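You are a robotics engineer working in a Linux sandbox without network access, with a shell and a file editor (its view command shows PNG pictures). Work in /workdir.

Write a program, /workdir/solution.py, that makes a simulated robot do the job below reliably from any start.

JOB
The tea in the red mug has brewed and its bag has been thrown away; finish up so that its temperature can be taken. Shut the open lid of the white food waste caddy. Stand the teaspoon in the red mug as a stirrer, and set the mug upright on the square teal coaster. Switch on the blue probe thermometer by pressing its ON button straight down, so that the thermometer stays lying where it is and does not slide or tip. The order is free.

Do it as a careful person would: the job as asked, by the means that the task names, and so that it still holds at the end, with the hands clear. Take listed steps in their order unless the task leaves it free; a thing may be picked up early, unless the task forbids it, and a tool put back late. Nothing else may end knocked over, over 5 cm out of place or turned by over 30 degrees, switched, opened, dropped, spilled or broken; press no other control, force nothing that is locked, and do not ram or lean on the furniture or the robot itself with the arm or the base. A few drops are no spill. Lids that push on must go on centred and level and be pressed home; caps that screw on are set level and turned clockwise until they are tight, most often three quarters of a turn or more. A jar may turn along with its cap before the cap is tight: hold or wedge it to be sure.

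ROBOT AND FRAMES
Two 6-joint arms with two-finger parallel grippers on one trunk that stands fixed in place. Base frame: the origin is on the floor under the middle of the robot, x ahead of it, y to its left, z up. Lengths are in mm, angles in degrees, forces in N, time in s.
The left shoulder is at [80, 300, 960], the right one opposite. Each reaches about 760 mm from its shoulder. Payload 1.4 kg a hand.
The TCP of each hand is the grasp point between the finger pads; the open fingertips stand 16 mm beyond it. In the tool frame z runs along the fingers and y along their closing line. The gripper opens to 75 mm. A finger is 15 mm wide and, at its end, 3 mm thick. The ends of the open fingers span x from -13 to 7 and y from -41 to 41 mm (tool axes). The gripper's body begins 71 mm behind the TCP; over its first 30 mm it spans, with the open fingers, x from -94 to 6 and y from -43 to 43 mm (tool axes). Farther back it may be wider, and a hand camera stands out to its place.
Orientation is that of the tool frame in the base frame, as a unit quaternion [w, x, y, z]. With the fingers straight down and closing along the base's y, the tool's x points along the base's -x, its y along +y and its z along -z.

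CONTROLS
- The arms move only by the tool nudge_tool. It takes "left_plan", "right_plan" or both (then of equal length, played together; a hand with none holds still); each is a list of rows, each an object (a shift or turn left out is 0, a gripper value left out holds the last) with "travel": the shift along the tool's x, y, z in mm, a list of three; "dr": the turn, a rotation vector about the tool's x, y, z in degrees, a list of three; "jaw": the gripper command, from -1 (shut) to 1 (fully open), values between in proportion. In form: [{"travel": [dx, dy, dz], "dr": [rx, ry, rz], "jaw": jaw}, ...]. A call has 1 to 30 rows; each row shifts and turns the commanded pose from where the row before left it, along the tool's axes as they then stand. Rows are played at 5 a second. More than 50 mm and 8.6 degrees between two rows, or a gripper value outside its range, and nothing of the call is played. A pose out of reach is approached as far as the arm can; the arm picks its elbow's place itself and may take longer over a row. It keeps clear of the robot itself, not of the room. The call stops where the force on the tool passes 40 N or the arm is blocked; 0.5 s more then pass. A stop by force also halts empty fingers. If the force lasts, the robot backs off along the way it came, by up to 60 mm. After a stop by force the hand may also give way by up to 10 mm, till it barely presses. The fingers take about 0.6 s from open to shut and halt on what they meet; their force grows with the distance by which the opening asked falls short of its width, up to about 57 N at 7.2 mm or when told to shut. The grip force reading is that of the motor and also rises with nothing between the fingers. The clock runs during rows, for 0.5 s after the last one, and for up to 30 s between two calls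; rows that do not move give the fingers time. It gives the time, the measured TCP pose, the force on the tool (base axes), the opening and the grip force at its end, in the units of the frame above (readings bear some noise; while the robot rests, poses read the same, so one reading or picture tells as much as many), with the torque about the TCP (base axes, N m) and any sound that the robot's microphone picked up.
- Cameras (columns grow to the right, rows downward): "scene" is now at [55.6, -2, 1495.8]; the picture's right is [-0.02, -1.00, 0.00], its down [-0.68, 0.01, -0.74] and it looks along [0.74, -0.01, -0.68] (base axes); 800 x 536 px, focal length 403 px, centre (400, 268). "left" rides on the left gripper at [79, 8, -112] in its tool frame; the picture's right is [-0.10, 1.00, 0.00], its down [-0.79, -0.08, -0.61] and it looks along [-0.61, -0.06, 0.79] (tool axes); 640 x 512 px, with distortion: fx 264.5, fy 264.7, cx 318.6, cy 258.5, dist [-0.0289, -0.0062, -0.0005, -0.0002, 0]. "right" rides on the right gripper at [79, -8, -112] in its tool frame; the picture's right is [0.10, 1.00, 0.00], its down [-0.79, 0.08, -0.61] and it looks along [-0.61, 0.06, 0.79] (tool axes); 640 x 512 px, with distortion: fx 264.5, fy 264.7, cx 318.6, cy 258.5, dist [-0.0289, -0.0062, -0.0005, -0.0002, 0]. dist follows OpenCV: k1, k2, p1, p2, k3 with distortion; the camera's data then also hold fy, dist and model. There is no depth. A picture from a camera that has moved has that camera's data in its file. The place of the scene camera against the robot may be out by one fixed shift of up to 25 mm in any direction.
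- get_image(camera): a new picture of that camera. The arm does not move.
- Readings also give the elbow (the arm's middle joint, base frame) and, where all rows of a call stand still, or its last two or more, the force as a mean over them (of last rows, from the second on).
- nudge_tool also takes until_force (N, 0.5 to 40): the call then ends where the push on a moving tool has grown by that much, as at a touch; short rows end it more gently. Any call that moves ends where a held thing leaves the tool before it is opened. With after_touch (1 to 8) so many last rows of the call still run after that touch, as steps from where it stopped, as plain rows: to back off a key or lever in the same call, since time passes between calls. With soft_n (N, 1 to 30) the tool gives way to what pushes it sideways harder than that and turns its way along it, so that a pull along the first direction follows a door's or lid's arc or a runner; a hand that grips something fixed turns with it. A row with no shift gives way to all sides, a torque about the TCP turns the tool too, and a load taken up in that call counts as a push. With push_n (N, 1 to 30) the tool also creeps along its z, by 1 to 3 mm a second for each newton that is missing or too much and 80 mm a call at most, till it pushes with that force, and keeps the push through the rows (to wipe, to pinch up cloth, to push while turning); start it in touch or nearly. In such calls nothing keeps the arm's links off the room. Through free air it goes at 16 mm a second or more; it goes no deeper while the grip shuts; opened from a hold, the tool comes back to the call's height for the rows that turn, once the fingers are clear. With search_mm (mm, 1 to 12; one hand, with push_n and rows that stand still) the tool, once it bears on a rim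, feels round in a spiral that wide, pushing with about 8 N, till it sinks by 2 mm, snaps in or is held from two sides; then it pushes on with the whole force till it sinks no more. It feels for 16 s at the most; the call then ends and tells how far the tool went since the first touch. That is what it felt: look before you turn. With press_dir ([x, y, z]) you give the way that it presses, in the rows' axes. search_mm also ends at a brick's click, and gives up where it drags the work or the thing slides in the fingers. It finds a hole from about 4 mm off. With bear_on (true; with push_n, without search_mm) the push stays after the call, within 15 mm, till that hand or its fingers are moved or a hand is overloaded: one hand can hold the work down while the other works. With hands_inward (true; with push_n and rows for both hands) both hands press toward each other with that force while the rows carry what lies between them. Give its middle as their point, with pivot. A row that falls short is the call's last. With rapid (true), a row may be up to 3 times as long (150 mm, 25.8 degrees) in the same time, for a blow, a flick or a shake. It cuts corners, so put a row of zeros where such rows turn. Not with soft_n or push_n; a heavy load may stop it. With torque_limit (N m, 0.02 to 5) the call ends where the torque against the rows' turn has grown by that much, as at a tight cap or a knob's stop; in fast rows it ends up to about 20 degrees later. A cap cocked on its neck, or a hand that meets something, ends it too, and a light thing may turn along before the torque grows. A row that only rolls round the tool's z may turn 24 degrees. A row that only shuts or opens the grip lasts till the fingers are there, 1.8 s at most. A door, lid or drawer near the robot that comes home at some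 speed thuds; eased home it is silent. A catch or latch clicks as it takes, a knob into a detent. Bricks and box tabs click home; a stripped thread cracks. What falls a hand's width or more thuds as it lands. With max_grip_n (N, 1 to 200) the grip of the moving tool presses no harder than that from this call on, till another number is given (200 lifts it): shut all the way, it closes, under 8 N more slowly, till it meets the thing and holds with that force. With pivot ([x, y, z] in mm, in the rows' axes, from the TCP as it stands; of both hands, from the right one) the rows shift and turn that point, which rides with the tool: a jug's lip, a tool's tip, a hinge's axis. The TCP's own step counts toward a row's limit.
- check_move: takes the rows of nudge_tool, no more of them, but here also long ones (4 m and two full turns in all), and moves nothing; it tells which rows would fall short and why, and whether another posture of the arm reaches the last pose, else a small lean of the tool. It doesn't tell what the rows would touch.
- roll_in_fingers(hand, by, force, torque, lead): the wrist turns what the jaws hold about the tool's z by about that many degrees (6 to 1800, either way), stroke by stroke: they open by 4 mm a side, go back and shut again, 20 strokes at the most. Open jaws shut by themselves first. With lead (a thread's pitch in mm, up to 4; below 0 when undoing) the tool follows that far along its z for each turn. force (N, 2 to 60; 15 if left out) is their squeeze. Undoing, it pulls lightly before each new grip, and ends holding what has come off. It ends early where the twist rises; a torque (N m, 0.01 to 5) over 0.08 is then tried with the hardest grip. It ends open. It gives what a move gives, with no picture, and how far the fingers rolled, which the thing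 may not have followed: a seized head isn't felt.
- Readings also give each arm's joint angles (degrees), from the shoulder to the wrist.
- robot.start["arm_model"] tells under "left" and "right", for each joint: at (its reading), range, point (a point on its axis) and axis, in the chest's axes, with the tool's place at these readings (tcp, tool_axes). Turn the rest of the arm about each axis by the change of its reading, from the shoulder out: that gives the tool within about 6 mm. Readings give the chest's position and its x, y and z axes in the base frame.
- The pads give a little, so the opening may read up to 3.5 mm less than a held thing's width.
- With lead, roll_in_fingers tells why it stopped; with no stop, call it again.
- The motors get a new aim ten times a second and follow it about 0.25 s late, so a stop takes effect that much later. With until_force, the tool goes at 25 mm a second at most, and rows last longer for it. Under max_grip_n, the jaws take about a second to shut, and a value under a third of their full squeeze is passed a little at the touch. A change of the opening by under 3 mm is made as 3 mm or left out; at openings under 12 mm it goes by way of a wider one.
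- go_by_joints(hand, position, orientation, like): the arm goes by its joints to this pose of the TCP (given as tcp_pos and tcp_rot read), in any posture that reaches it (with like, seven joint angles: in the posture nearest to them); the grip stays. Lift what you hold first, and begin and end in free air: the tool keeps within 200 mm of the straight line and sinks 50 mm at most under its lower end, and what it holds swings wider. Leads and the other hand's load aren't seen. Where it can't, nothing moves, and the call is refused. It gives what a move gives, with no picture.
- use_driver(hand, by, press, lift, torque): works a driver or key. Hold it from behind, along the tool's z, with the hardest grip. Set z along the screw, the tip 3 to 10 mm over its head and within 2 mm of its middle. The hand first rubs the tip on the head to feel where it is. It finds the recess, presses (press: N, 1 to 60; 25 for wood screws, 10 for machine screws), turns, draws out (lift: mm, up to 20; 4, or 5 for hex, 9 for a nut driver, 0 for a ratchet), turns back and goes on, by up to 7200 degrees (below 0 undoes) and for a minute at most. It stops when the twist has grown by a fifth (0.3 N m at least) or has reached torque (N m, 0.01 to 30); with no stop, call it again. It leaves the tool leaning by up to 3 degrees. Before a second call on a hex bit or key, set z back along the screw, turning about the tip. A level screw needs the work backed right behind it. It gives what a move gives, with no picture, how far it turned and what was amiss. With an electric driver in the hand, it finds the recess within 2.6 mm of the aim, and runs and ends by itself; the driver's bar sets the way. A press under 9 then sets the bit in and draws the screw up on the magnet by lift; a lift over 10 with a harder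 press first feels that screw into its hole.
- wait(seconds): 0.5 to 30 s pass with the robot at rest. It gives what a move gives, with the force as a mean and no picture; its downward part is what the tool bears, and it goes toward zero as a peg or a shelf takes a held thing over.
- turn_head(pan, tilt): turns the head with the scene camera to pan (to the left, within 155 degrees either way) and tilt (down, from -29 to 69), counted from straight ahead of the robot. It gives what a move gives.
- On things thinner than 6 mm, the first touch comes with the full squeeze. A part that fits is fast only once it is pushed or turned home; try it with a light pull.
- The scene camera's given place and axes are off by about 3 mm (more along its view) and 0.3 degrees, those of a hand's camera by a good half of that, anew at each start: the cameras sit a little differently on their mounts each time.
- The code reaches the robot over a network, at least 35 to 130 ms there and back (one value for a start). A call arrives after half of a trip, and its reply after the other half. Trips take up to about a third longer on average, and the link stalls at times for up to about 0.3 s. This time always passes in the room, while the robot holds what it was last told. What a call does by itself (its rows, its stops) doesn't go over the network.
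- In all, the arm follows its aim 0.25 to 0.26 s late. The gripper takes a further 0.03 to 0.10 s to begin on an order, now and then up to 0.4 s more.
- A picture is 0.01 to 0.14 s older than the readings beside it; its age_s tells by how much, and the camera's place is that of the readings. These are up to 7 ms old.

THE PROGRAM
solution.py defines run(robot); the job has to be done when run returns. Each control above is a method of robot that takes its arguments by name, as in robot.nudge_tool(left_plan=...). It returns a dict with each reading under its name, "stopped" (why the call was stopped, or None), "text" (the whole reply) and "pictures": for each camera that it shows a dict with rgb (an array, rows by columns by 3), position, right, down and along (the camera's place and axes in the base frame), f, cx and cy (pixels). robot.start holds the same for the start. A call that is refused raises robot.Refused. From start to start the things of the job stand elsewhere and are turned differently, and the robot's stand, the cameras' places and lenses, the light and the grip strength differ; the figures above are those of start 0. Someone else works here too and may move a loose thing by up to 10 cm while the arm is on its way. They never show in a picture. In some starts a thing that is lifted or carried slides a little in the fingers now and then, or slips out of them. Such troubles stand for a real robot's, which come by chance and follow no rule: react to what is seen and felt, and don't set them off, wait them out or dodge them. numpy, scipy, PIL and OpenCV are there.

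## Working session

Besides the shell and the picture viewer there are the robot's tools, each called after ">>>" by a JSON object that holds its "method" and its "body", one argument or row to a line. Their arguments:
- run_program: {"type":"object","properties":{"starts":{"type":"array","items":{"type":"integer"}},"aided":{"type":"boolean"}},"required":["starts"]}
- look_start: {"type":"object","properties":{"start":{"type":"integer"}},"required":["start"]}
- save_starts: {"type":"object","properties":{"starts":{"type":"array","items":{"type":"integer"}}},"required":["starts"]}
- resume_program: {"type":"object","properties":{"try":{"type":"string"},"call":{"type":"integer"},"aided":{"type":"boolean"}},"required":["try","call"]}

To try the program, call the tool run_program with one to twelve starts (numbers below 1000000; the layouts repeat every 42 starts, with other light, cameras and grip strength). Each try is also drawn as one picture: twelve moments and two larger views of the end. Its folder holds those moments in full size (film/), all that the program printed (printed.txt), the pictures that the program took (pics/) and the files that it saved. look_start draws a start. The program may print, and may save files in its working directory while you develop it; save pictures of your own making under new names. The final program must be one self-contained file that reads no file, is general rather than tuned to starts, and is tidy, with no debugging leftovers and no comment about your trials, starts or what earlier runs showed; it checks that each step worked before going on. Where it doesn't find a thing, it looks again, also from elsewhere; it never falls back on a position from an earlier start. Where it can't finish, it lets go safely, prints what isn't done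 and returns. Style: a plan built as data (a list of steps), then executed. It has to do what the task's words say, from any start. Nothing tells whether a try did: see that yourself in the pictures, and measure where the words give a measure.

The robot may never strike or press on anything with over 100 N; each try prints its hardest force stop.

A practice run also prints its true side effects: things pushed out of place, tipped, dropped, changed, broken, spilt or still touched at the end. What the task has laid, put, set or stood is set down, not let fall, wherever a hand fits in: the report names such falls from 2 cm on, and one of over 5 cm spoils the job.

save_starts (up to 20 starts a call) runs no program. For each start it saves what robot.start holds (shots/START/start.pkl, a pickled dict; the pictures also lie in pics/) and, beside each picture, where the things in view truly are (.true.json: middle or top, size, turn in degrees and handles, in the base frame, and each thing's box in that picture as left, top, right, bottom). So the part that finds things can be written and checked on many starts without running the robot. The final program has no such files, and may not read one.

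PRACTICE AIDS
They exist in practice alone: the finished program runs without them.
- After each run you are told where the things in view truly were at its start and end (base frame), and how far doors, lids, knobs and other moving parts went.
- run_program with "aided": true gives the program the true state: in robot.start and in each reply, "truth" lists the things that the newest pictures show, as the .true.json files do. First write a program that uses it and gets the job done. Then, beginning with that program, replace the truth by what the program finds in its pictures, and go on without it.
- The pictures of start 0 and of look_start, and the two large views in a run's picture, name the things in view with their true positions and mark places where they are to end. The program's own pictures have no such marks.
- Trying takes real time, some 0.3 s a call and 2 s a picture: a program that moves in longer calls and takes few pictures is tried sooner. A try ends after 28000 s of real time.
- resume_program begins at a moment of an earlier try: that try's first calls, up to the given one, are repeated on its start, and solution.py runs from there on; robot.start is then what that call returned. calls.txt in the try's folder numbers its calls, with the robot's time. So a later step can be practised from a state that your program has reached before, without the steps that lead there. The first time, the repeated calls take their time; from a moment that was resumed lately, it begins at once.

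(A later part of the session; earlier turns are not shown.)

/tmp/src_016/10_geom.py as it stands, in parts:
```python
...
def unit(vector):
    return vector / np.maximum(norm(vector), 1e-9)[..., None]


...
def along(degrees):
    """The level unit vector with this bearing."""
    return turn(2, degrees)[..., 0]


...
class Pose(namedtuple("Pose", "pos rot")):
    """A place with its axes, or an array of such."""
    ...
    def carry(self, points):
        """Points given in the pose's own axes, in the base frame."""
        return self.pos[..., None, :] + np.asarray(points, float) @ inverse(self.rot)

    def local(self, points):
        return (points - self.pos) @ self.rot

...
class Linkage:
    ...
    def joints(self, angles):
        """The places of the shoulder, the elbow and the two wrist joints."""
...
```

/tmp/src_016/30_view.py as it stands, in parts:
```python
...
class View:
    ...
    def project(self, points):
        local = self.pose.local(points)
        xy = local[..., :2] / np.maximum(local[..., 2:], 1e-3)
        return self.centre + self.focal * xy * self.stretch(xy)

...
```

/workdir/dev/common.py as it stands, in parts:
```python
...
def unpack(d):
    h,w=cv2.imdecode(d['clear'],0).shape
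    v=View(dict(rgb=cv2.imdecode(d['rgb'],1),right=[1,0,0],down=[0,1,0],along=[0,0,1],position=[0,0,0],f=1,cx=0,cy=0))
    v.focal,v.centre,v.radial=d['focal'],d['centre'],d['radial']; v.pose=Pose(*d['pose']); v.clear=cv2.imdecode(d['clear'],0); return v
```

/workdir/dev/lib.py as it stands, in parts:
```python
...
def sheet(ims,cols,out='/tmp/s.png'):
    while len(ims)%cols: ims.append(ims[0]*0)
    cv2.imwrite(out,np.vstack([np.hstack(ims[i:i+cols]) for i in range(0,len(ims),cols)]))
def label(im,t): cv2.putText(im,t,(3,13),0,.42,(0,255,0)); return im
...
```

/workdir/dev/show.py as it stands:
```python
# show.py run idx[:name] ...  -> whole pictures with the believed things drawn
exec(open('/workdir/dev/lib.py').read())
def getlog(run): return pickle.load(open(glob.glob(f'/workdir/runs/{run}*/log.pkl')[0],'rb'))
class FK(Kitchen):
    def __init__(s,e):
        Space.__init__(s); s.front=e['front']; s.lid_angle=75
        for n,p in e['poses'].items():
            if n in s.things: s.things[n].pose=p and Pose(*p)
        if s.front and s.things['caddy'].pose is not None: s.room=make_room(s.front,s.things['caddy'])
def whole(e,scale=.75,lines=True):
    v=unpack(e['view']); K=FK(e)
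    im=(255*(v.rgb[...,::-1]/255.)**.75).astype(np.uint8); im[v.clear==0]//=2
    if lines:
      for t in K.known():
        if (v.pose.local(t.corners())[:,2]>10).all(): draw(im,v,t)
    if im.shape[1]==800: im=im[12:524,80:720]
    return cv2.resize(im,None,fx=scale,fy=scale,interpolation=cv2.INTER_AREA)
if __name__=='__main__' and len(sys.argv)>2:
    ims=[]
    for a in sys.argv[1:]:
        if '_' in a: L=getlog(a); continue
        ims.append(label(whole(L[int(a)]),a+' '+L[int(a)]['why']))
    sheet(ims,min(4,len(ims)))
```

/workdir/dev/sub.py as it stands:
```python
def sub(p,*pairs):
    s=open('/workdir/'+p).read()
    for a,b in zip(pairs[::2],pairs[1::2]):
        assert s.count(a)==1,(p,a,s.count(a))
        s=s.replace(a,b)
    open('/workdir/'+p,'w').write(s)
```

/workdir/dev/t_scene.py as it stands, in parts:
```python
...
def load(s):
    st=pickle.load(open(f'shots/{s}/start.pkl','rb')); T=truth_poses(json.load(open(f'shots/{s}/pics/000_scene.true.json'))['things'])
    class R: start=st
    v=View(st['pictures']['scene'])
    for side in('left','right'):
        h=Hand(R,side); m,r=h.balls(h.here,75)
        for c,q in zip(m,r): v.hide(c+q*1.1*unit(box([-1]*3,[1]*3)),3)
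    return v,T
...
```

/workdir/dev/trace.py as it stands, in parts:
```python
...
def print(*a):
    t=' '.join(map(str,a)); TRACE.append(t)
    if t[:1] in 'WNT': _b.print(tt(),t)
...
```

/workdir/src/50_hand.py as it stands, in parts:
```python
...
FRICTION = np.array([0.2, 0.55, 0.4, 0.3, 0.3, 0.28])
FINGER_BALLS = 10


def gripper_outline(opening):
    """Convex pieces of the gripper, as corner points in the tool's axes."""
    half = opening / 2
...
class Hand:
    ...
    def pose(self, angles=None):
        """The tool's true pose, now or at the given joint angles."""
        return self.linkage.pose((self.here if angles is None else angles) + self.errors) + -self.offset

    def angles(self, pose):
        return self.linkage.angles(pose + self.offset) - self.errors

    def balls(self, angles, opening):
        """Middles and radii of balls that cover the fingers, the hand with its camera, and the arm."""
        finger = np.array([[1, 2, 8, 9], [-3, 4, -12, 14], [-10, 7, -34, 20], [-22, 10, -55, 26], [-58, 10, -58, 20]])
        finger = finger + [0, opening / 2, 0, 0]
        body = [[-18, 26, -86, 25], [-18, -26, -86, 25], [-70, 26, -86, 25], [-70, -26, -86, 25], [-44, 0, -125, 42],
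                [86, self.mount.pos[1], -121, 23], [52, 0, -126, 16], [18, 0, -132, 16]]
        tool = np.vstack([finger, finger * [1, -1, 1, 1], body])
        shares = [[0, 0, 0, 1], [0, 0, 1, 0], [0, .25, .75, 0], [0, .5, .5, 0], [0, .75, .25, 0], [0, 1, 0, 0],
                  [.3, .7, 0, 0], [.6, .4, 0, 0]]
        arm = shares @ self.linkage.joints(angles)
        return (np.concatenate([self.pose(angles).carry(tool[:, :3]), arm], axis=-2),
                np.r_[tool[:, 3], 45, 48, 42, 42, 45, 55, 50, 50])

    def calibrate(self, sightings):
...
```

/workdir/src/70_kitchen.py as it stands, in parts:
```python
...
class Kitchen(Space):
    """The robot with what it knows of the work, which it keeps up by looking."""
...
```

View /tmp/s.png

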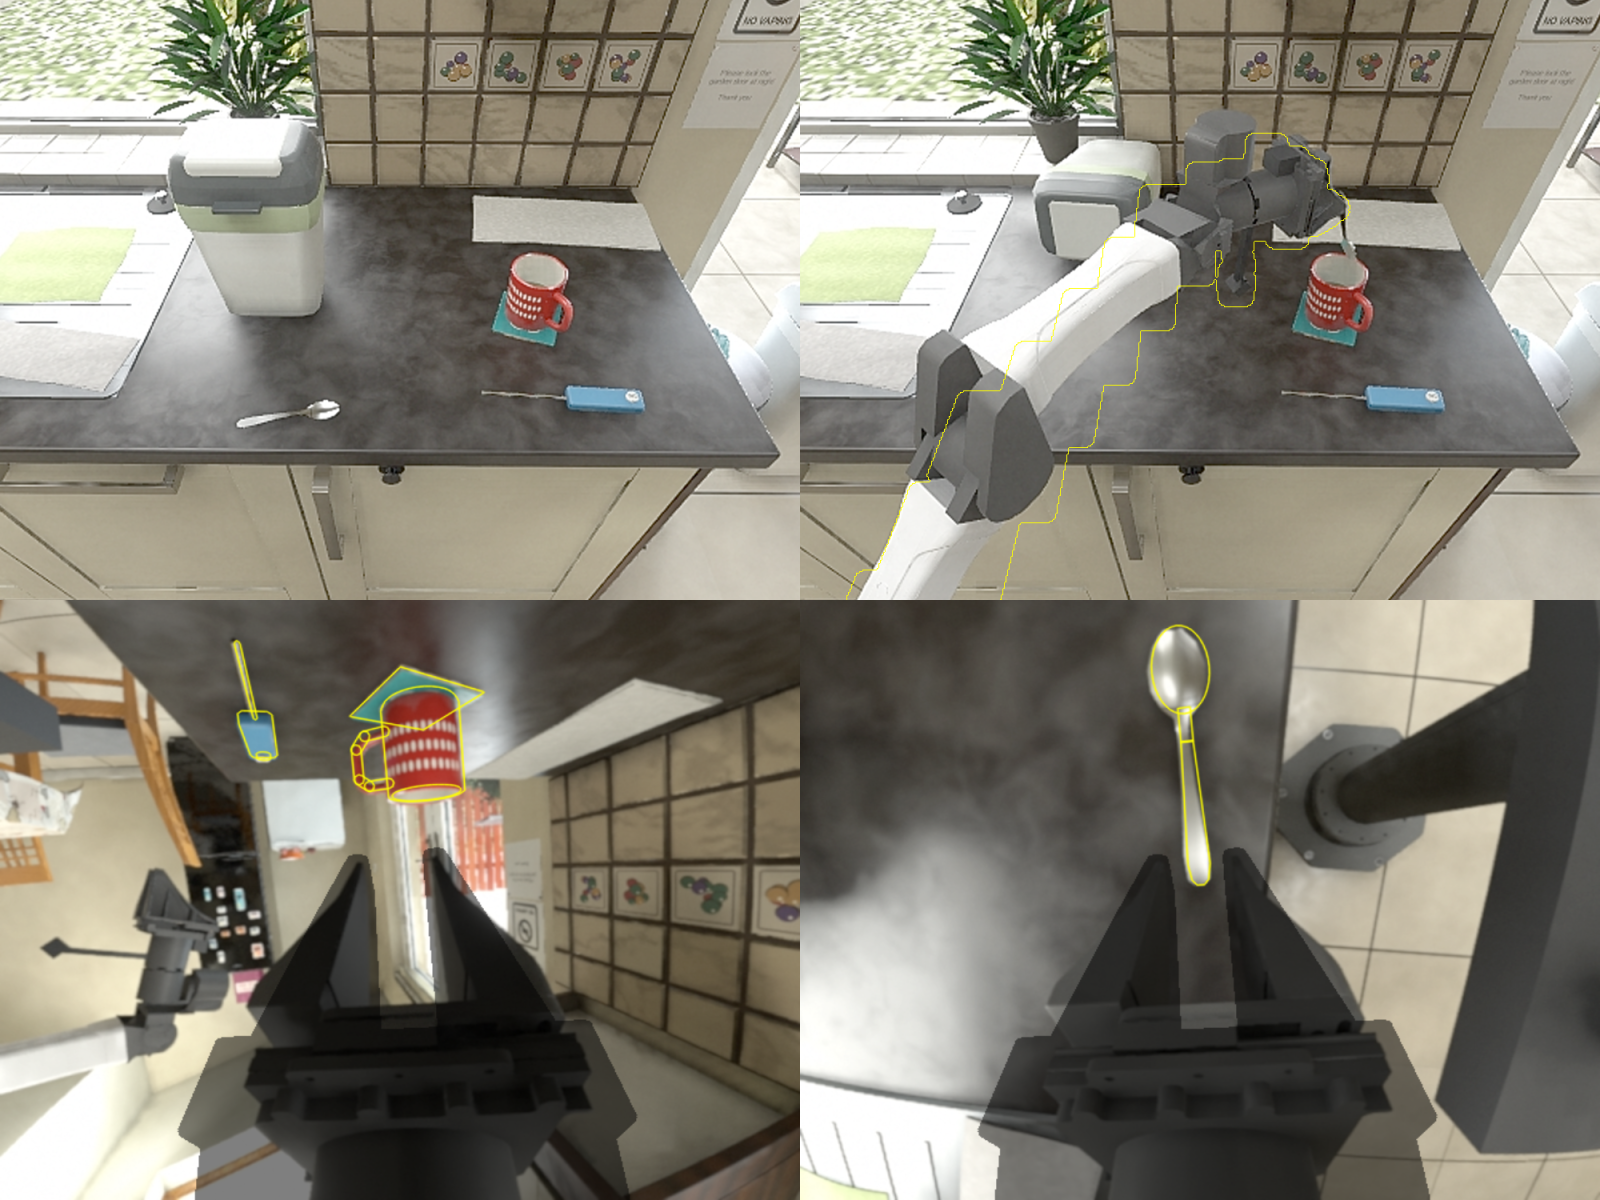

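```bash
cd /workdir && cat > dev/t_arm.py <<'E'
exec(open('/workdir/dev/show.py').read().split("if __name__")[0])
st=pickle.load(open('shots/5/start.pkl','rb'))
class R: start=st
K=Kitchen(R)
def pairs(run):
    L=getlog(run)
    for i,e in enumerate(L[:-1]):
        if e['why']=='check_hold' and L[i+1]['cam']=='scene': yield e,L[i+1]
def pic(e,s,size=600):
    h=K.hands[e['cam']=='right']; T=Pose(*e['tool']); h.errors=np.zeros(6); h.offset=np.zeros(3)
    q=h.linkage.angles(T); h.errors=np.r_[0,0,0,(q-e['here'])[3:]]; h.offset=h.linkage.pose(e['here']+h.errors).pos-T.pos
    m,r=h.balls(e['here'],10); v=unpack(s['view']); p=v.project(m); z=v.pose.local(m)[:,2]
    c=v.project(h.linkage.joints(e['here'])[2]); half=135; sc=size/(2*half); off=c-half
    M=np.array([[sc,0,(.5-off[0])*sc-.5],[0,sc,(.5-off[1])*sc-.5]])
    im=cv2.warpAffine((255*(v.rgb[...,::-1]/255.)**.5).astype(np.uint8),M,(size,size),flags=cv2.INTER_CUBIC)
    mask=np.zeros((size,size),np.uint8)
    for mi,ri in zip(m,r):
        d=np.random.default_rng(0).normal(size=(400,3)); pts=(v.project(mi+ri*unit(d))+.5-off)*sc
        cv2.fillConvexPoly(mask,cv2.convexHull(pts.astype(np.int32)),1)
    cs,_=cv2.findContours(mask,cv2.RETR_LIST,cv2.CHAIN_APPROX_NONE); cv2.drawContours(im,cs,-1,(0,255,255),1)
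    for j in h.linkage.joints(e['here']): cv2.circle(im,tuple(((v.project(j)+.5-off)*sc).astype(int)),3,(0,0,255),-1)
    return label(im,str(e['here'].round()))
if __name__=='__main__':
    P=[p for r in ('019_start47','019_start64','019_start44','018_start4') for p in pairs(r)]
    print(len(P)); idx=eval(sys.argv[1]); sheet([pic(*P[i],520) for i in idx],3)
E
python3 dev/t_arm.py '[0,2,3,5,7,9]'; python3 -c "
import pickle,numpy as np
np.set_printoptions(suppress=True)
st=pickle.load(open('/workdir/shots/5/start.pkl','rb')); print(st['arm_model']['left'])"
```

```text
21
{'at': [0.33, 7.9, 0.0, 118.3, 53.75, 89.57, -0.25], 'range': [[-148.0, 173.0], [-88.0, 118.0], [0.0, 0.0], [2.0, 175.0], [-88.0, 88.0], [2.0, 178.0], [-118.0, 118.0]], 'point': [[60.0, 300.0, -40.9], [80.0, 299.9, 0.0], [80.0, 299.9, 0.0], [116.3, 299.6, 261.5], [349.4, 298.3, 165.2], [389.0, 298.1, 91.3], [349.5, 298.1, 55.9]], 'axis': [[0.0, 0.0, -1.0], [0.0058, 1.0, 0.0], [0.0, 0.0, 0.0], [0.0058, 1.0, 0.0], [0.0058, 1.0, 0.0], [1.0, -0.0058, 0.0009], [-0.0009, 0.0075, 1.0]], 'slides': [False, False, False, False, False, False, False], 'tcp': [305.6, 297.5, -75.1], 'tool_axes': [[-1.0, 0.0102, -0.001], [0.0102, 0.9999, -0.0075], [0.0009, -0.0075, -1.0]]}
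```

View /tmp/s.png

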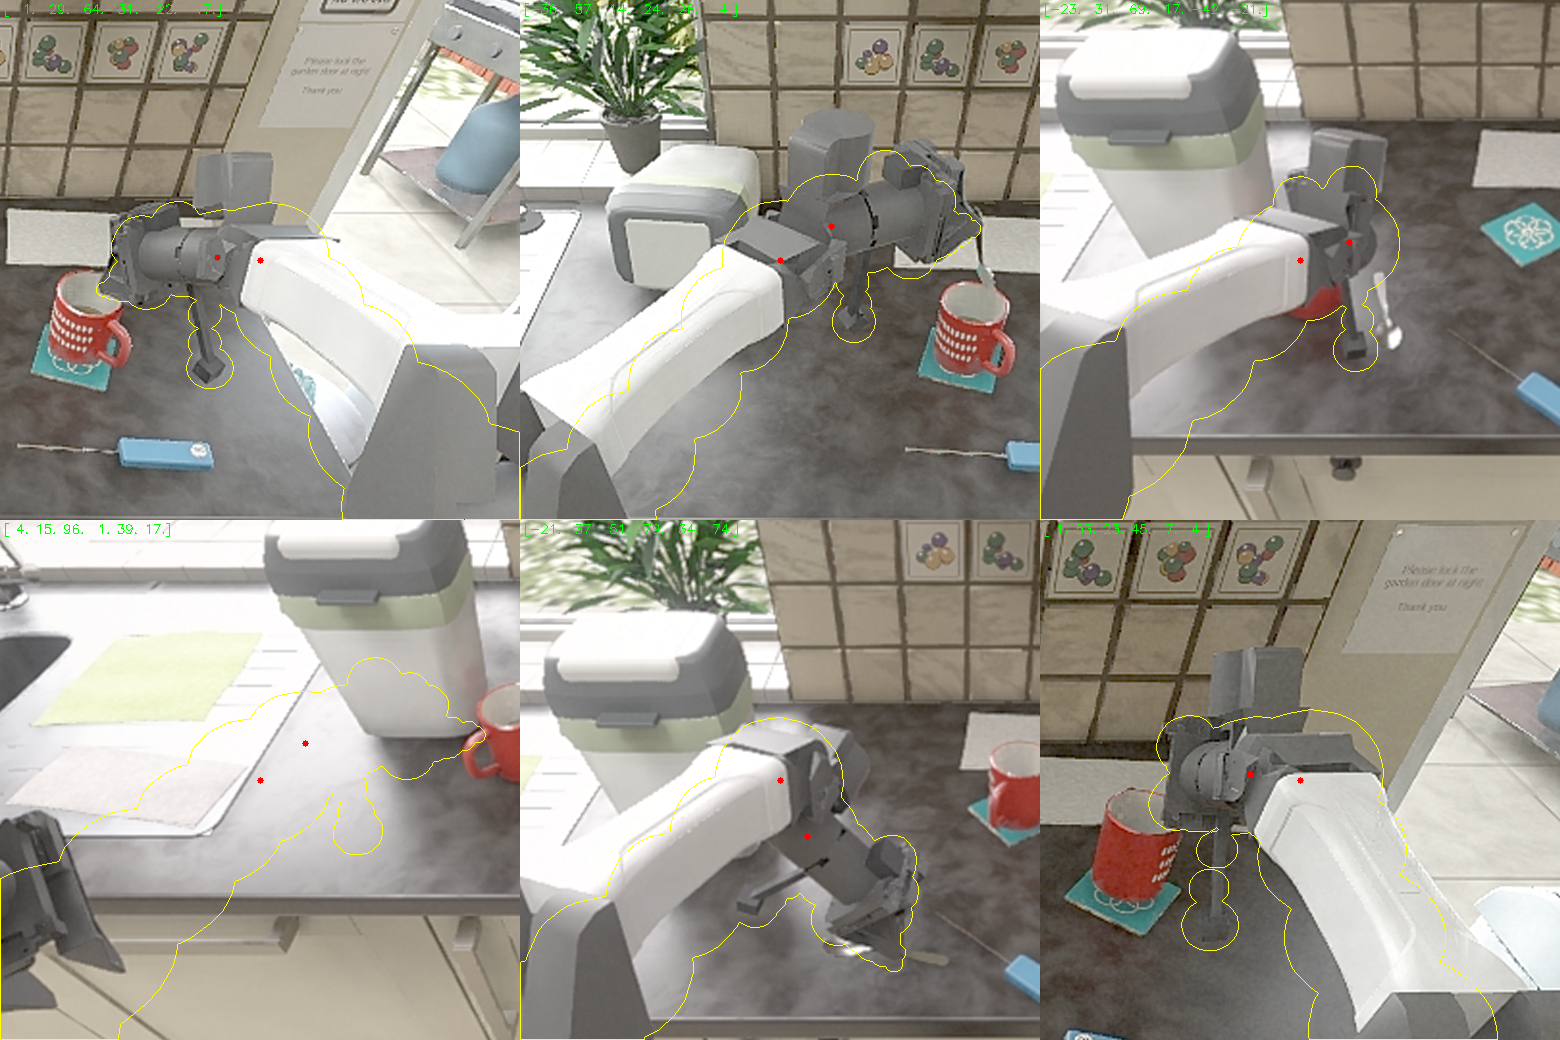

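```bash
cd /workdir && cat > /tmp/p.py <<'E'
exec(open('/workdir/dev/sub.py').read())
sub('src/50_hand.py','''        body = [[-18, 26, -86, 25], [-18, -26, -86, 25], [-70, 26, -86, 25], [-70, -26, -86, 25], [-44, 0, -125, 42],
                [86, self.mount.pos[1], -121, 23], [52, 0, -126, 16], [18, 0, -132, 16]]
        tool = np.vstack([finger, finger * [1, -1, 1, 1], body])
        shares = [[0, 0, 0, 1], [0, 0, 1, 0], [0, .25, .75, 0], [0, .5, .5, 0], [0, .75, .25, 0], [0, 1, 0, 0],
                  [.3, .7, 0, 0], [.6, .4, 0, 0]]
        arm = shares @ self.linkage.joints(angles)
        return (np.concatenate([self.pose(angles).carry(tool[:, :3]), arm], axis=-2),
                np.r_[tool[:, 3], 45, 48, 42, 42, 45, 55, 50, 50])
''','''        body = [[-18, 26, -86, 25], [-18, -26, -86, 25], [-72, 26, -86, 32], [-72, -26, -86, 32], [-50, 0, -125, 46],
                [86, self.mount.pos[1], -121, 23], [52, 0, -126, 16], [18, 0, -132, 16]]
        tool, joints = np.vstack([finger, finger * [1, -1, 1, 1], body]), self.linkage.joints(angles)
        link, share, outward, radii = ARM_BALLS.T
        start, run = joints[..., link, :], np.diff(joints, axis=-2)[..., link, :]
        back = np.cross(unit(run), along(angles[..., [0]] + 90))
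        arm = start + share[:, None] / 100 * run + outward[:, None] * back
        return np.concatenate([self.pose(angles).carry(tool[:, :3]), arm], axis=-2), np.r_[tool[:, 3], radii]
''','''FINGER_BALLS = 10
''','''FINGER_BALLS = 10
# Balls around an arm: the link, the percentage of its length, the way out of its back, and the radius.
ARM_BALLS = np.array([[0, 40, 0, 50], [0, 70, 0, 50], [1, 0, 0, 55], [1, 10, 50, 58], [1, 32, 40, 48], [1, 55, 27, 44],
                      [1, 78, 13, 44], [2, 0, 0, 52], [2, 100, 0, 45], [2, 95, 45, 45], [2, 95, 80, 45]])
''')
E
python3 /tmp/p.py; python3 dev/t_arm.py '[0,2,3,7,9,11,14,16,18]'
```

```text
21
```

View /tmp/s.png

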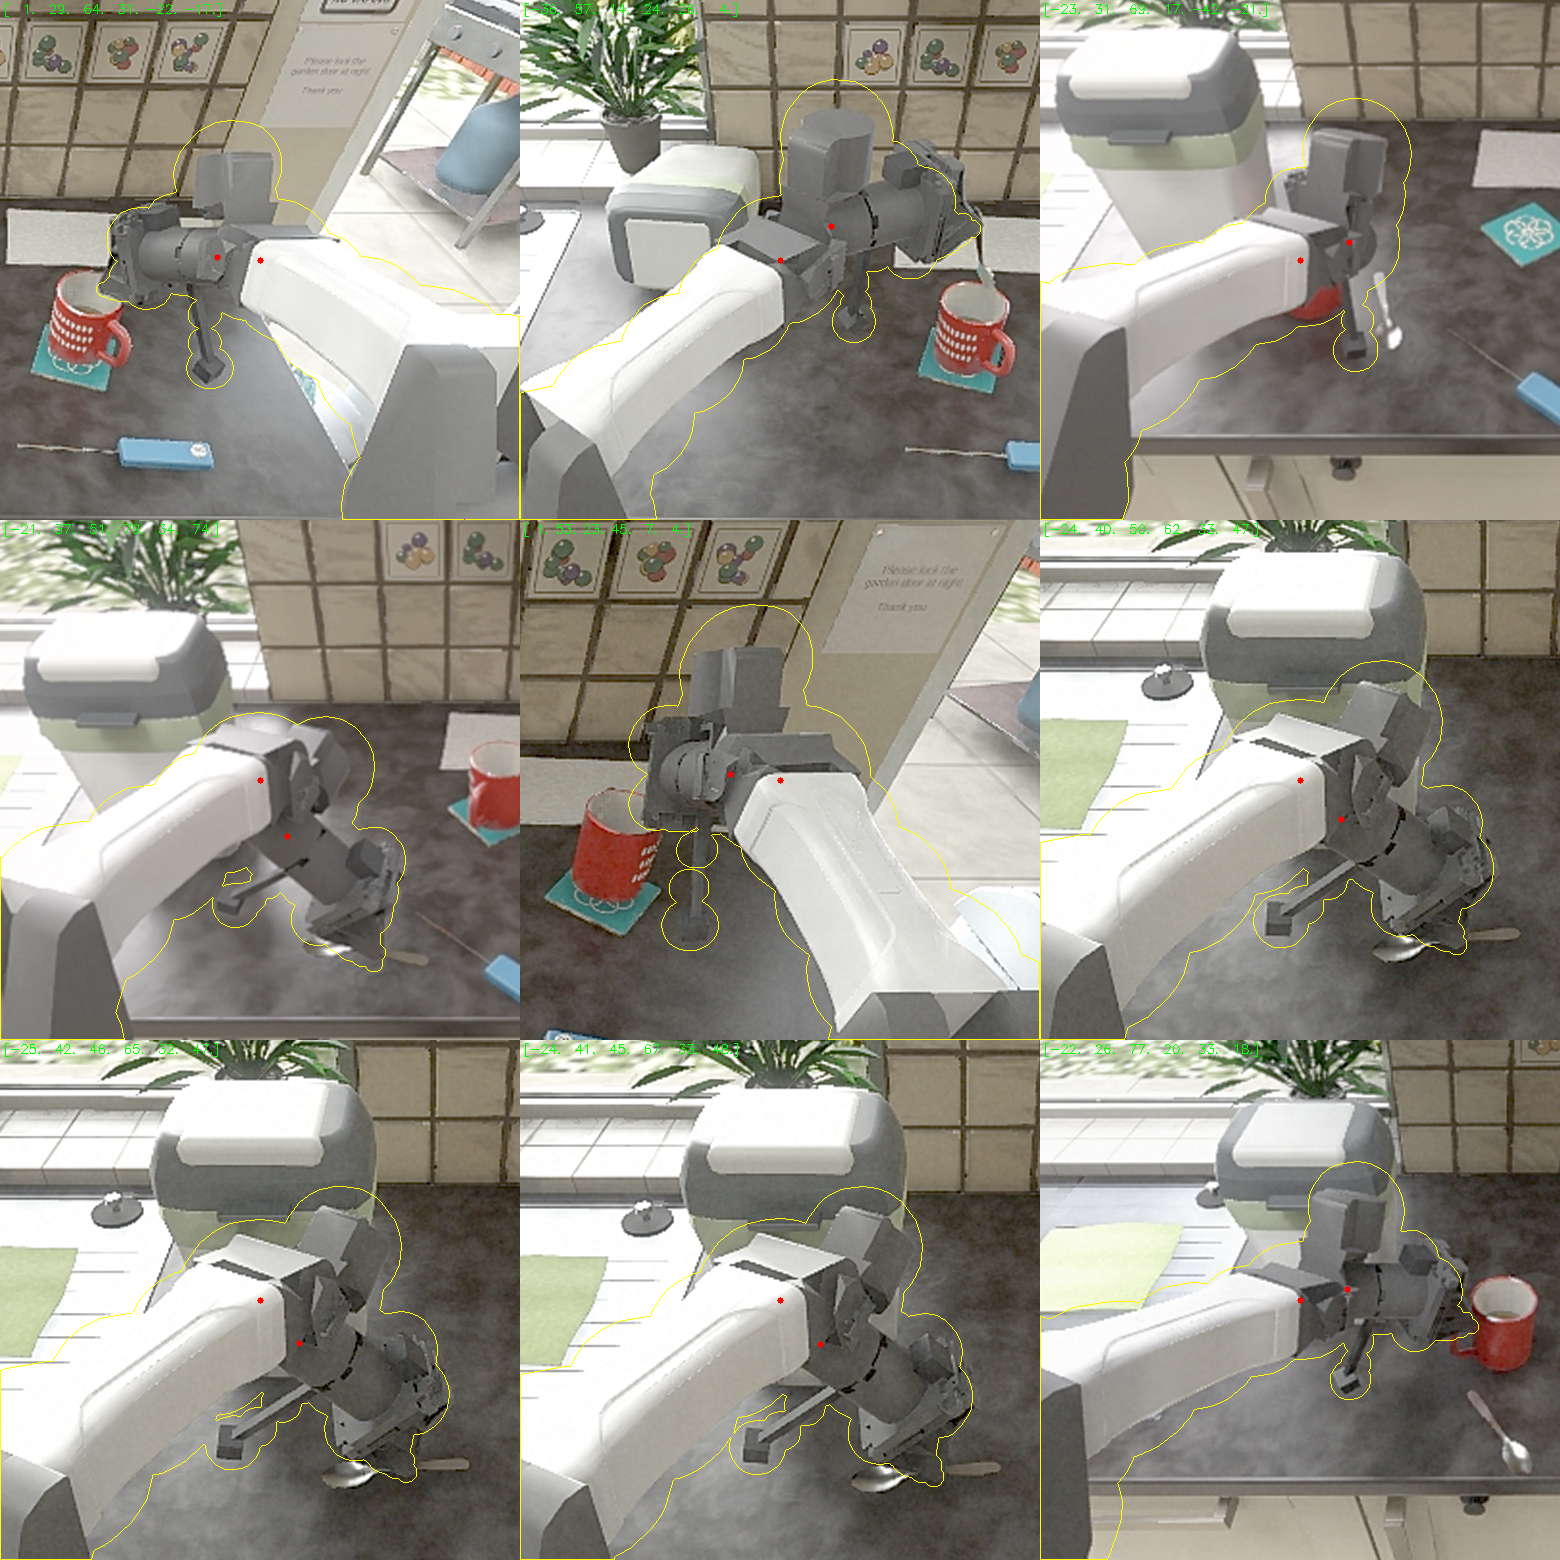

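```bash
cd /workdir && sed -i 's/\[2, 95, 80, 45\]/[2, 95, 73, 45]/' src/50_hand.py && sed -n '14,200p' runs/019_start44/trace.txt | cut -c1-150; cat dev/t_plan.py; cat tabl.py | head -30
```

```text
 146   #23 hold w 7.6 sup 0.89 shift [ 7. -1. -0.] turn [-0. -1.  0.] z 917 err [4, 1, 3] yaw 11 tilt 1/0
 153   #24 hold w 7.6 sup 0.85 shift [ 0.  0. -0.] turn [0. 0. 1.] z 925 err [6, -4, 4] yaw 12 tilt 1/0
 177   #27 inspect mug r sup 0.87 dz -1 moved 1 err [5, -1, 0] yaw -6 tilt 0/0
 177   #27 mug_is_on_coaster coaster S sup 1.00 dz -4 moved 2 err [1, -1, 0] yaw -0 tilt 0/0
 189   #29 inspect spoon l sup 0.98 dz 1 moved 1 err [4, -1, 0] yaw 1 tilt 0/0
 189 MOVE spoon left at [-7. -0. 16.] p30 open 30 lifts True -> [516.  30. 900.] yaw 100 p30 final False
 195   #30 track spoon l sup 0.99 dz 1 moved 1 err [4, -3, 0] yaw 0 tilt 0/0
 208   #31 hold w 8.8 sup 0.87 shift [-1.  0.  1.] turn [-0.  2. -1.] z 929 err [7, -1, 0] yaw 0 tilt 2/1
 213   #32 hold w 8.8 sup 0.79 shift [-0. -0.  0.] turn [-0.  0.  0.] z 929 err [4, -7, 4] yaw 0 tilt 1/3
 234   #35 inspect spoon l sup 0.95 dz 2 moved 3 err [4, -4, 0] yaw 0 tilt 0/0
 234 MOVE spoon left at [-4. -0. 15.] p40 open 30 lifts True -> [516.  30. 900.] yaw 100 p40 final False
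 242   #36 track spoon l sup 0.97 dz -1 moved 1 err [3, -3, 0] yaw -1 tilt 0/0
 258   #37 hold w 8.4 sup 0.72 shift [-2.  1. -0.] turn [ 1. -1.  0.] z 928 err [3, -3, -2] yaw -1 tilt 1/1
 259   #38 hold w 8.4 sup 0.83 shift [-1.  0.  2.] turn [ 1.  3. -0.] z 924 err [3, -4, 2] yaw -1 tilt 3/1
 281   #41 inspect spoon l sup 0.98 dz -1 moved 3 err [4, -2, 0] yaw 1 tilt 0/0
 281 MOVE spoon left at [-4. -0. 15.] p40 open 30 lifts True -> [516.  30. 900.] yaw 100 p40 final False
 289   #42 track spoon l sup 0.96 dz 1 moved 1 err [4, -2, 0] yaw -0 tilt 0/0
 303   #43 hold w 8.4 sup 0.80 shift [-2.  1.  0.] turn [1. 0. 1.] z 926 err [3, -3, 0] yaw -0 tilt 1/1
 305   #44 hold w 8.4 sup 0.81 shift [-3.  0.  0.] turn [0. 2. 0.] z 922 err [3, -7, 0] yaw 0 tilt 2/0
 326   #47 inspect spoon l sup 0.99 dz -0 moved 4 err [4, -3, 0] yaw 0 tilt 0/0
 326 MOVE spoon left at [-4. -0. 15.] p40 open 30 lifts True -> [516.  30. 900.] yaw 100 p40 final False
 336   #48 track spoon l sup 0.96 dz -0 moved 1 err [3, -3, 0] yaw -1 tilt 0/0
 347   #49 hold w 8.4 sup 0.79 shift [-5.  1.  1.] turn [2. 2. 0.] z 929 err [3, -5, 1] yaw -0 tilt 3/4
 349   #50 hold w 8.4 sup 0.84 shift [-1.  1.  0.] turn [ 1.  1. -0.] z 921 err [3, -6, 4] yaw -1 tilt 2/3
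 373   #53 inspect spoon l sup 0.98 dz -0 moved 4 err [5, -2, 0] yaw 0 tilt 0/0
 373 MOVE spoon left at [-4. -0. 15.] p40 open 30 lifts True -> [516.  30. 900.] yaw 100 p40 final False
 382   #54 track spoon l sup 0.96 dz 1 moved 3 err [3, -3, 0] yaw -1 tilt 0/0
 396   #55 hold w 8.4 sup 0.75 shift [-2.  0.  2.] turn [1. 2. 1.] z 930 err [2, -3, 2] yaw -0 tilt 2/1
 398   #56 hold w 8.4 sup 0.74 shift [-2.  0. -1.] turn [-0. -1.  0.] z 923 err [4, -5, 3] yaw 0 tilt 1/2
 422   #59 inspect spoon l sup 0.96 dz -2 moved 3 err [5, -2, 0] yaw 0 tilt 0/0
 422 MOVE spoon left at [-4. -0. 15.] p40 open 30 lifts True -> [516.  30. 900.] yaw 100 p40 final False
 432   #60 track spoon l sup 0.93 dz 2 moved 1 err [4, -2, 0] yaw -1 tilt 0/0
 446   #61 hold w 8.4 sup 0.80 shift [-4.  0.  1.] turn [1. 1. 1.] z 927 err [3, -4, -1] yaw 0 tilt 1/0
 447   #62 hold w 8.4 sup 0.76 shift [-0. -0. -0.] turn [-0.  0.  0.] z 922 err [4, -3, 0] yaw -0 tilt 1/1
 469   #65 inspect spoon l sup 0.98 dz -1 moved 2 err [4, -3, 0] yaw 1 tilt 0/0
 469 MOVE spoon left at [-4. -0. 15.] p40 open 30 lifts True -> [516.  30. 900.] yaw 100 p40 final False
 478   #66 track spoon l sup 0.97 dz 1 moved 1 err [3, -3, 0] yaw -0 tilt 0/0
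 490   #67 hold w 8.4 sup 0.66 shift [-4.  0.  1.] turn [-1.  1.  1.] z 929 err [3, -4, 0] yaw 1 tilt 1/2
 492   #68 hold w 8.4 sup 0.67 shift [-2. -0.  0.] turn [-0.  2.  1.] z 931 err [5, -5, 0] yaw 1 tilt 2/1
 516   #71 inspect spoon l sup 0.99 dz -1 moved 3 err [4, -2, 0] yaw 1 tilt 0/0
 516 MOVE spoon right at [-51.   0.  15.] p35 open 30 lifts True -> [ 732. -272.  978.] yaw -0 p71 final True
 528   #72 track spoon r sup 0.90 dz -3 moved 6 err [-2, -2, 0] yaw 1 tilt 0/0
 542   #73 hold w 11.6 sup 0.87 shift [ 2.  2. -2.] turn [1. 0. 0.] z 928 err [-2, -3, 1] yaw 0 tilt 1/0
 551   #74 hold w 11.6 sup 0.69 shift [ 0. -0. -1.] turn [-1. -1.  0.] z 1073 err [5, -5, 72] yaw -1 tilt 104/104
 571   #77 stirrer 0.30
 578   #78 inspect mug r sup 0.81 dz -1 moved 5 err [6, 4, 0] yaw 78 tilt 0/0
 578   #78 stirrer 0.69
 590   #80 inspect thermometer r sup 0.96 dz -2 moved 2 err [4, -2, 0] yaw 0 tilt 0/0
 590 EASIEST ['thermometer', 'worktop'] right p11
 594   #81 track thermometer r sup 0.99 dz 0 moved 1 err [3, -1, 0] yaw 0 tilt 0/0
 601   heard click
 605 PRESSED right p11 -2.0
The job is done.
 610 END 83 cpu 77 real 1594
exec(open('/workdir/dev/lib.py').read())
def world(s):
    st=pickle.load(open(f'shots/{s}/start.pkl','rb')); T=truth_poses(json.load(open(f'shots/{s}/pics/000_scene.true.json'))['things'])
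    class R: start=st
    K=Kitchen(R)
    for n,t in K.things.items():
        if n!='lid': t.pose=lying(*T[n][:4])
    K.things['lid'].pose=K.things['caddy'].pose@lid_pose(0)
    K.front=T['caddy'][0]-285; K.room=make_room(K.front,K.things['caddy']); return K
def fake_move(K,thing,handling,move,target):
    if move is None: raise Trouble('x')
    hand,grasp,place,entry,final=move
    if final and thing.name=='mug' and K.shortfall: K.log+=f' SHORT{K.shortfall}'
    a=thing.pose@grasp.tool; b=place@grasp.tool
    K.log+=f" {hand.side[0].upper()}({grasp.tool.pos[0]:.0f},p{180-a.tilt:.0f}{'' if grasp.lifts else ' drag'}{' short' if grasp.opening==36 else ''}{' handle' if grasp.opening==40 else ''})"+(f">p{180-b.tilt:.0f}" if final else f">{place.pos[0]:.0f},{place.pos[1]:.0f},{place.yaw:.0f}")
    hand.load=thing,grasp.tool.undone(); hand.opening=10; hand.follow=lambda *a,**k:None; entry=entry*grasp.lifts
    hand.here=hand.angles(a+handling.height*UP*grasp.lifts)
    try:
        if place.tilt>40: K.travel(hand,b+entry)
    except Trouble as e: K.log+=' NOWAY'
    hand.load=None; thing.pose=place; K.final=final
make_move=fake_move
if len(sys.argv)>1:
  for s in eval(sys.argv[1]):
    K=world(s); K.log=f'{s:2d}'; t=time.time()
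    for act in (move_mug,move_spoon):
        K.final=False; K.log+=' |'
        try:
            for i in range(4):
                act(K)
                if K.final: break
        except Trouble as e: K.log+=' FAIL'
    print(K.log,'%.0fs'%(time.time()-t),flush=True)
import json,glob,sys,pickle
ss=sorted(int(p.split('/')[1]) for p in glob.glob('shots/*'))
for s in ss:
    t=json.load(open(f'shots/{s}/pics/000_scene.true.json'))['things']
    d=pickle.load(open(f'shots/{s}/start.pkl','rb'))
    T={x['name']:x for x in t}
    o=f'{s:3d} '
    for n in ['food waste caddy','mug','teaspoon','coaster','probe thermometer']:
        if n in T:
            x=T[n]; o+=f"{n[:3]} {x['centre'][0]:.0f},{x['centre'][1]:.0f},{x['yaw']:.0f} {[int(v) for v in x['size']]}|"
        else: o+=f'{n[:3]} none|'
    l=T.get('caddy lid')
    if l: o+=f" lid {l['now']} {l['shut_open']} z{T['mug']['foot_top_z'][0]}"
    print(o)
```

```bash
cd /workdir && cat runs/019_start64/trace.txt | cut -c1-170 | sed -n '1,200p' | awk 'NR<=62 || NR>108'
```

```text
  30 align [-7.4  4.3  3.7] [array([-1.4,  1.1, -2.2]), array([ 2.7, -1.9,  0.6])] [array([ 2.7,  2.6, -0. ]), array([-1.7, -0.6, -3. ])]
  61   #13 inspect caddy r sup 0.80 dz 2 moved 10 err [3, 9, 0] yaw 2 tilt 0/0
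  61   lid 75.4 sup 0.85 true 75.0
  61 EASIEST ['lid', 'caddy'] left p94
  76   #14 lid track 0.75 [ -8.8 -15.    4.6]
  90   heard thud
 110   #16 inspect caddy r sup 0.81 dz -1 moved 1 err [4, 9, 0] yaw 2 tilt 0/0
 110   lid 0.3 sup 0.83 true -0.0
 123   #18 glance spoon S sup 0.81 dz 1 moved 0 err [7, -2, 0] yaw -1 tilt 0/0
 129   #19 inspect spoon l sup 0.93 dz 7 moved 6 err [2, -5, 0] yaw -1 tilt 0/0
 143   #21 inspect coaster r sup 0.84 dz -1 moved 8 err [3, 4, 0] yaw 0 tilt 0/0
 154   #22 inspect mug l sup 0.89 dz -6 moved 3 err [8, -4, 0] yaw -4 tilt 0/0
 154   handle err [8, -4, 0] yaw -5 tilt 0/0
 154 MOVE mug left at [-29.  17.  89.] p66 open 32 lifts False -> [613. 210. 900.] yaw 140 p66 final False
 162   #23 track mug l sup 0.83 dz 3 moved 5 err [4, -2, 0] yaw -5 tilt 0/0
 174   #24 hold w 8.2 sup 0.73 shift [ 3. -2. -1.] turn [ 0.  0. -1.] z 904 err [3, -5, 4] yaw -6 tilt 1/1
 180   #25 hold w 8.0 sup 0.86 shift [-1. -1. -0.] turn [-1.  1.  0.] z 904 err [0, -3, 6] yaw -5 tilt 3/2
 205   #28 inspect coaster r sup 0.85 dz 0 moved 0 err [3, 4, 0] yaw 0 tilt 0/0
 215   #29 inspect mug l sup 0.80 dz -4 moved 3 err [1, -2, 0] yaw -1 tilt 0/0
 215   handle err [1, -2, 0] yaw 0 tilt 0/0
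 215 MOVE mug left at [60. -0. 77.] p72 open 40 lifts True -> [746. -60. 906.] yaw 142 p72 final True
 221   #30 track coaster l sup 1.00 dz 5 moved 12 err [0, -7, 0] yaw 0 tilt 0/0
 227   #31 track mug l sup 0.86 dz -1 moved 5 err [6, -1, 0] yaw 0 tilt 0/0
 237   #32 hold w 10.4 sup 0.68 shift [-0. -2.  0.] turn [ 0. -0.  2.] z 917 err [4, -2, 4] yaw 2 tilt 1/1
While trying to set the mug on the coaster: the left arm was stopped (stopped in row 2 (left hand): the arm was blocked; the commanded pose is now the measured one)
 280   #34 inspect coaster r sup 1.00 dz -0 moved 12 err [6, 0, 0] yaw -0 tilt 0/0
 290   #35 inspect mug l sup 0.80 dz -4 moved 3 err [1, -2, 0] yaw -0 tilt 0/0
 290   handle err [1, -2, 0] yaw -2 tilt 0/0
 290 MOVE mug left at [60. -0. 77.] p72 open 40 lifts True -> [750. -62. 906.] yaw 142 p72 final True
 296   #36 track coaster l sup 1.00 dz 5 moved 10 err [-1, -8, 0] yaw 0 tilt 0/0
 301   #37 track mug l sup 0.82 dz -2 moved 5 err [6, -2, 0] yaw -2 tilt 0/0
 313   #38 hold w 10.4 sup 0.67 shift [ 2. -2. -2.] turn [0. 1. 2.] z 915 err [5, -3, 4] yaw 2 tilt 1/1
While trying to set the mug on the coaster: the left arm was stopped (stopped in row 2 (left hand): the arm was blocked; the commanded pose is now the measured one)
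 354   #40 inspect coaster r sup 0.99 dz -0 moved 11 err [6, 0, 0] yaw 0 tilt 0/0
 365   #41 inspect mug l sup 0.81 dz -0 moved 4 err [3, -4, 0] yaw -0 tilt 0/0
 365   handle err [3, -4, 0] yaw 1 tilt 0/0
 365 MOVE mug left at [60. -0. 77.] p72 open 40 lifts True -> [751. -62. 906.] yaw 150 p72 final True
 375   #42 track coaster l sup 1.00 dz 2 moved 10 err [0, -8, 0] yaw 0 tilt 0/0
 382   #43 track mug l sup 0.83 dz -1 moved 4 err [6, -1, 0] yaw 1 tilt 0/0
While trying to set the mug on the coaster: the left arm was stopped (stopped in row 6 (left hand): the held thing left the tool; the commanded pose is now the measured o
 408   #44 glance mug S sup 0.90 dz -8 moved 23 err [6, 0, 0] yaw -2 tilt 0/0
 415   #45 inspect coaster r sup 1.00 dz 2 moved 10 err [6, 1, 0] yaw -0 tilt 0/0
 427   #46 inspect mug l sup 0.87 dz -0 moved 7 err [1, -6, 0] yaw -0 tilt 0/0
 427   handle err [1, -6, 0] yaw 1 tilt 0/0
 427 MOVE mug left at [60. -0. 77.] p72 open 40 lifts True -> [751. -61. 906.] yaw 150 p72 final True
 438   #47 track coaster l sup 0.99 dz 3 moved 11 err [0, -9, 0] yaw 0 tilt 0/0
 444   #48 track mug l sup 0.83 dz -3 moved 6 err [5, -2, 0] yaw 1 tilt 0/0
 455   #49 hold w 10.4 sup 0.65 shift [-1. -3.  0.] turn [-0.  1.  1.] z 916 err [5, -4, 4] yaw 1 tilt 0/1
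 463   #50 hold w 10.4 sup 0.70 shift [ 1.  0. -0.] turn [ 1. -1.  0.] z 925 err [0, -6, 12] yaw 1 tilt 1/2
While trying to set the mug on the coaster: the left arm was stopped (stopped in row 2 (left hand): the arm was blocked; the commanded pose is now the measured one)
 487   #53 inspect mug r sup 0.80 dz -7 moved 20 err [15, 7, 0] yaw -4 tilt 0/0
 487   #53 mug_is_on_coaster coaster S sup 0.97 dz 6 moved 12 err [12, 6, 0] yaw 0 tilt 0/0
 499   #55 inspect spoon l sup 0.93 dz 3 moved 1 err [2, -4, 0] yaw -2 tilt 0/0
 499 MOVE spoon left at [-4. -0. 15.] p40 open 30 lifts True -> [478.  90. 900.] yaw 80 p40 final False
 505   #56 track spoon l sup 0.82 dz -0 moved 4 err [-3, -3, 0] yaw -0 tilt 0/0
 522   #57 hold w 8.6 sup 0.92 shift [ 2. -1.  2.] turn [-1.  3. -2.] z 934 err [-2, -3, 3] yaw -2 tilt 3/1
 530   #58 hold w 8.6 sup 0.53 shift [0. 0. 0.] turn [0. 0. 0.] z 929 err [-1, -3, 2] yaw -3 tilt 2/2
 552   #61 inspect spoon l sup 0.93 dz -2 moved 2 err [-2, -2, 0] yaw 0 tilt 0/0
 552 MOVE spoon right at [-50.   0.  15.] p40 open 30 lifts True -> [ 518. -150.  900.] yaw 80 p40 final False
 569   #62 track spoon r sup 0.85 dz 10 moved 3 err [0, 0, 0] yaw 0 tilt 0/0
While trying to stand the teaspoon in the mug: the fingers did not get hold of the spoon
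 596   #64 inspect spoon l sup 0.95 dz -1 moved 7 err [-1, -2, 0] yaw 0 tilt 0/0
1004   #99 hold w 8.6 sup 0.86 shift [-2. -2.  1.] turn [-2.  1. -0.] z 931 err [-1, -4, 2] yaw -2 tilt 4/2
1026   #102 inspect spoon l sup 0.94 dz -0 moved 2 err [-1, -2, 0] yaw 0 tilt 0/0
1026 MOVE spoon right at [-50.   0.  15.] p40 open 30 lifts True -> [ 518. -150.  900.] yaw 80 p40 final False
1039   #103 track spoon r sup 0.90 dz 0 moved 1 err [1, -3, 0] yaw 0 tilt 0/0
While trying to stand the teaspoon in the mug: the fingers did not get hold of the spoon
1060   #104 glance spoon S sup 0.87 dz -6 moved 21 err [5, -2, 0] yaw 1 tilt 0/0
1066   #105 inspect spoon l sup 0.96 dz -0 moved 7 err [-1, -2, 0] yaw -0 tilt 0/0
1066 MOVE spoon right at [-50.   0.  15.] p40 open 30 lifts True -> [ 518. -150.  900.] yaw 80 p40 final False
1079   #106 track spoon r sup 0.91 dz -1 moved 2 err [0, -2, 0] yaw -0 tilt 0/0
While trying to stand the teaspoon in the mug: the fingers did not get hold of the spoon
1100   #108 stirrer 0.22
1108   #109 inspect mug r sup 0.73 dz -7 moved 7 err [7, 7, 0] yaw -136 tilt 0/0
1108   #109 stirrer 0.24
1122   #110 inspect mug l sup 0.81 dz 4 moved 16 err [1, -8, 0] yaw -2 tilt 0/0
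1122   #110 stirrer 0.84
1136   #112 inspect thermometer r sup 0.96 dz -2 moved 5 err [3, -3, 0] yaw 0 tilt 0/0
1136 EASIEST ['thermometer', 'worktop'] right p8
1142   #113 track thermometer r sup 0.99 dz 1 moved 2 err [4, 0, 0] yaw 1 tilt 0/0
1170 PRESSED right p8 -25.0
1180   #115 inspect thermometer r sup 0.96 dz -1 moved 7 err [3, -2, 0] yaw 0 tilt 0/0
1180 EASIEST ['thermometer', 'worktop'] right p8
1184   #116 track thermometer r sup 0.99 dz 1 moved 2 err [4, 0, 0] yaw 1 tilt 0/0
1198   heard click
1203 PRESSED right p8 -6.0
The job is done.
1207 END 118 cpu 127 real 2734
```

```bash
cd /workdir && awk '($2>226 && $2<282) || ($2>454 && $2<480)' runs/019_start64/calls.txt | tr '\n' ';' | sed 's/ s nudge_tool//g'; echo; cat > /tmp/d.py <<'E'
exec(open('/workdir/dev/show.py').read().split("if __name__")[0])
L=getlog('019_start64')
for i in (32,50,62,113,116): print(i,L[i]['here'],L[i]['tool'][0],L[i]['T'].get('thermometer'))
print(L[117]['T']['thermometer'],L[114]['T']['thermometer'])
sheet([label(whole(L[i],.8),str(i)) for i in (32,50,51,62,110,113)],3)
E
python3 /tmp/d.py
```

```text
93 226.7;94 226.8 s get_image;95 228.4;96 229.4;97 231.7;98 233.1;99 234.7;100 236.3;101 237.4;102 237.4 s get_image;103 245.3;104 246.8;105 253.7;106 256.6;107 258.0;108 259.0;109 260.0;110 261.0;111 262.6;112 264.1;113 265.5;114 267.7;115 272.7;116 272.8 s get_image;117 279.7;118 279.8 s get_image;196 454.9;197 454.9 s get_image;198 462.6;199 463.4;200 463.5 s get_image;201 464.5 s get_image;202 465.6;203 466.6;204 467.6;205 469.1;206 470.2;207 471.6;208 473.8;
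32 [ 3.4 14.  97.8 -1.3 34.4 14.1] [573.4 244.2 994. ] (np.float64(452.5249901343657), np.float64(-82.73082746495017), 48.0, 900.0, 0)
50 [-28.8  58.4  25.2  22.6  -0.1   0.4] [ 689.5  -41.3 1002.6] (np.float64(452.5249901343657), np.float64(-82.73082746495017), 48.0, 900.0, 0)
62 [ 31.1  41.5  48.6  64.6 -29.9 -41.7] [475.6  17.9 940.2] (np.float64(452.5249901343657), np.float64(-82.73082746495017), 48.0, 900.0, 0)
113 [28.8 38.4 43.7 92.6  4.5 26.7] [423.5 -93.4 960.3] (np.float64(439.68692836240973), np.float64(-67.53987912141494), 22.0, 900.0, 0)
116 [30.1 37.3 45.4 92.4  5.5 33.6] [415.  -84.9 960.1] (np.float64(433.2079204157796), np.float64(-66.99498173981327), 9.0, 900.0, 0)
(np.float64(429.97372127484897), np.float64(-66.93468562477224), 13.0, 900.0, 0) (np.float64(433.2079204157796), np.float64(-66.99498173981327), 9.0, 900.0, 0)
```

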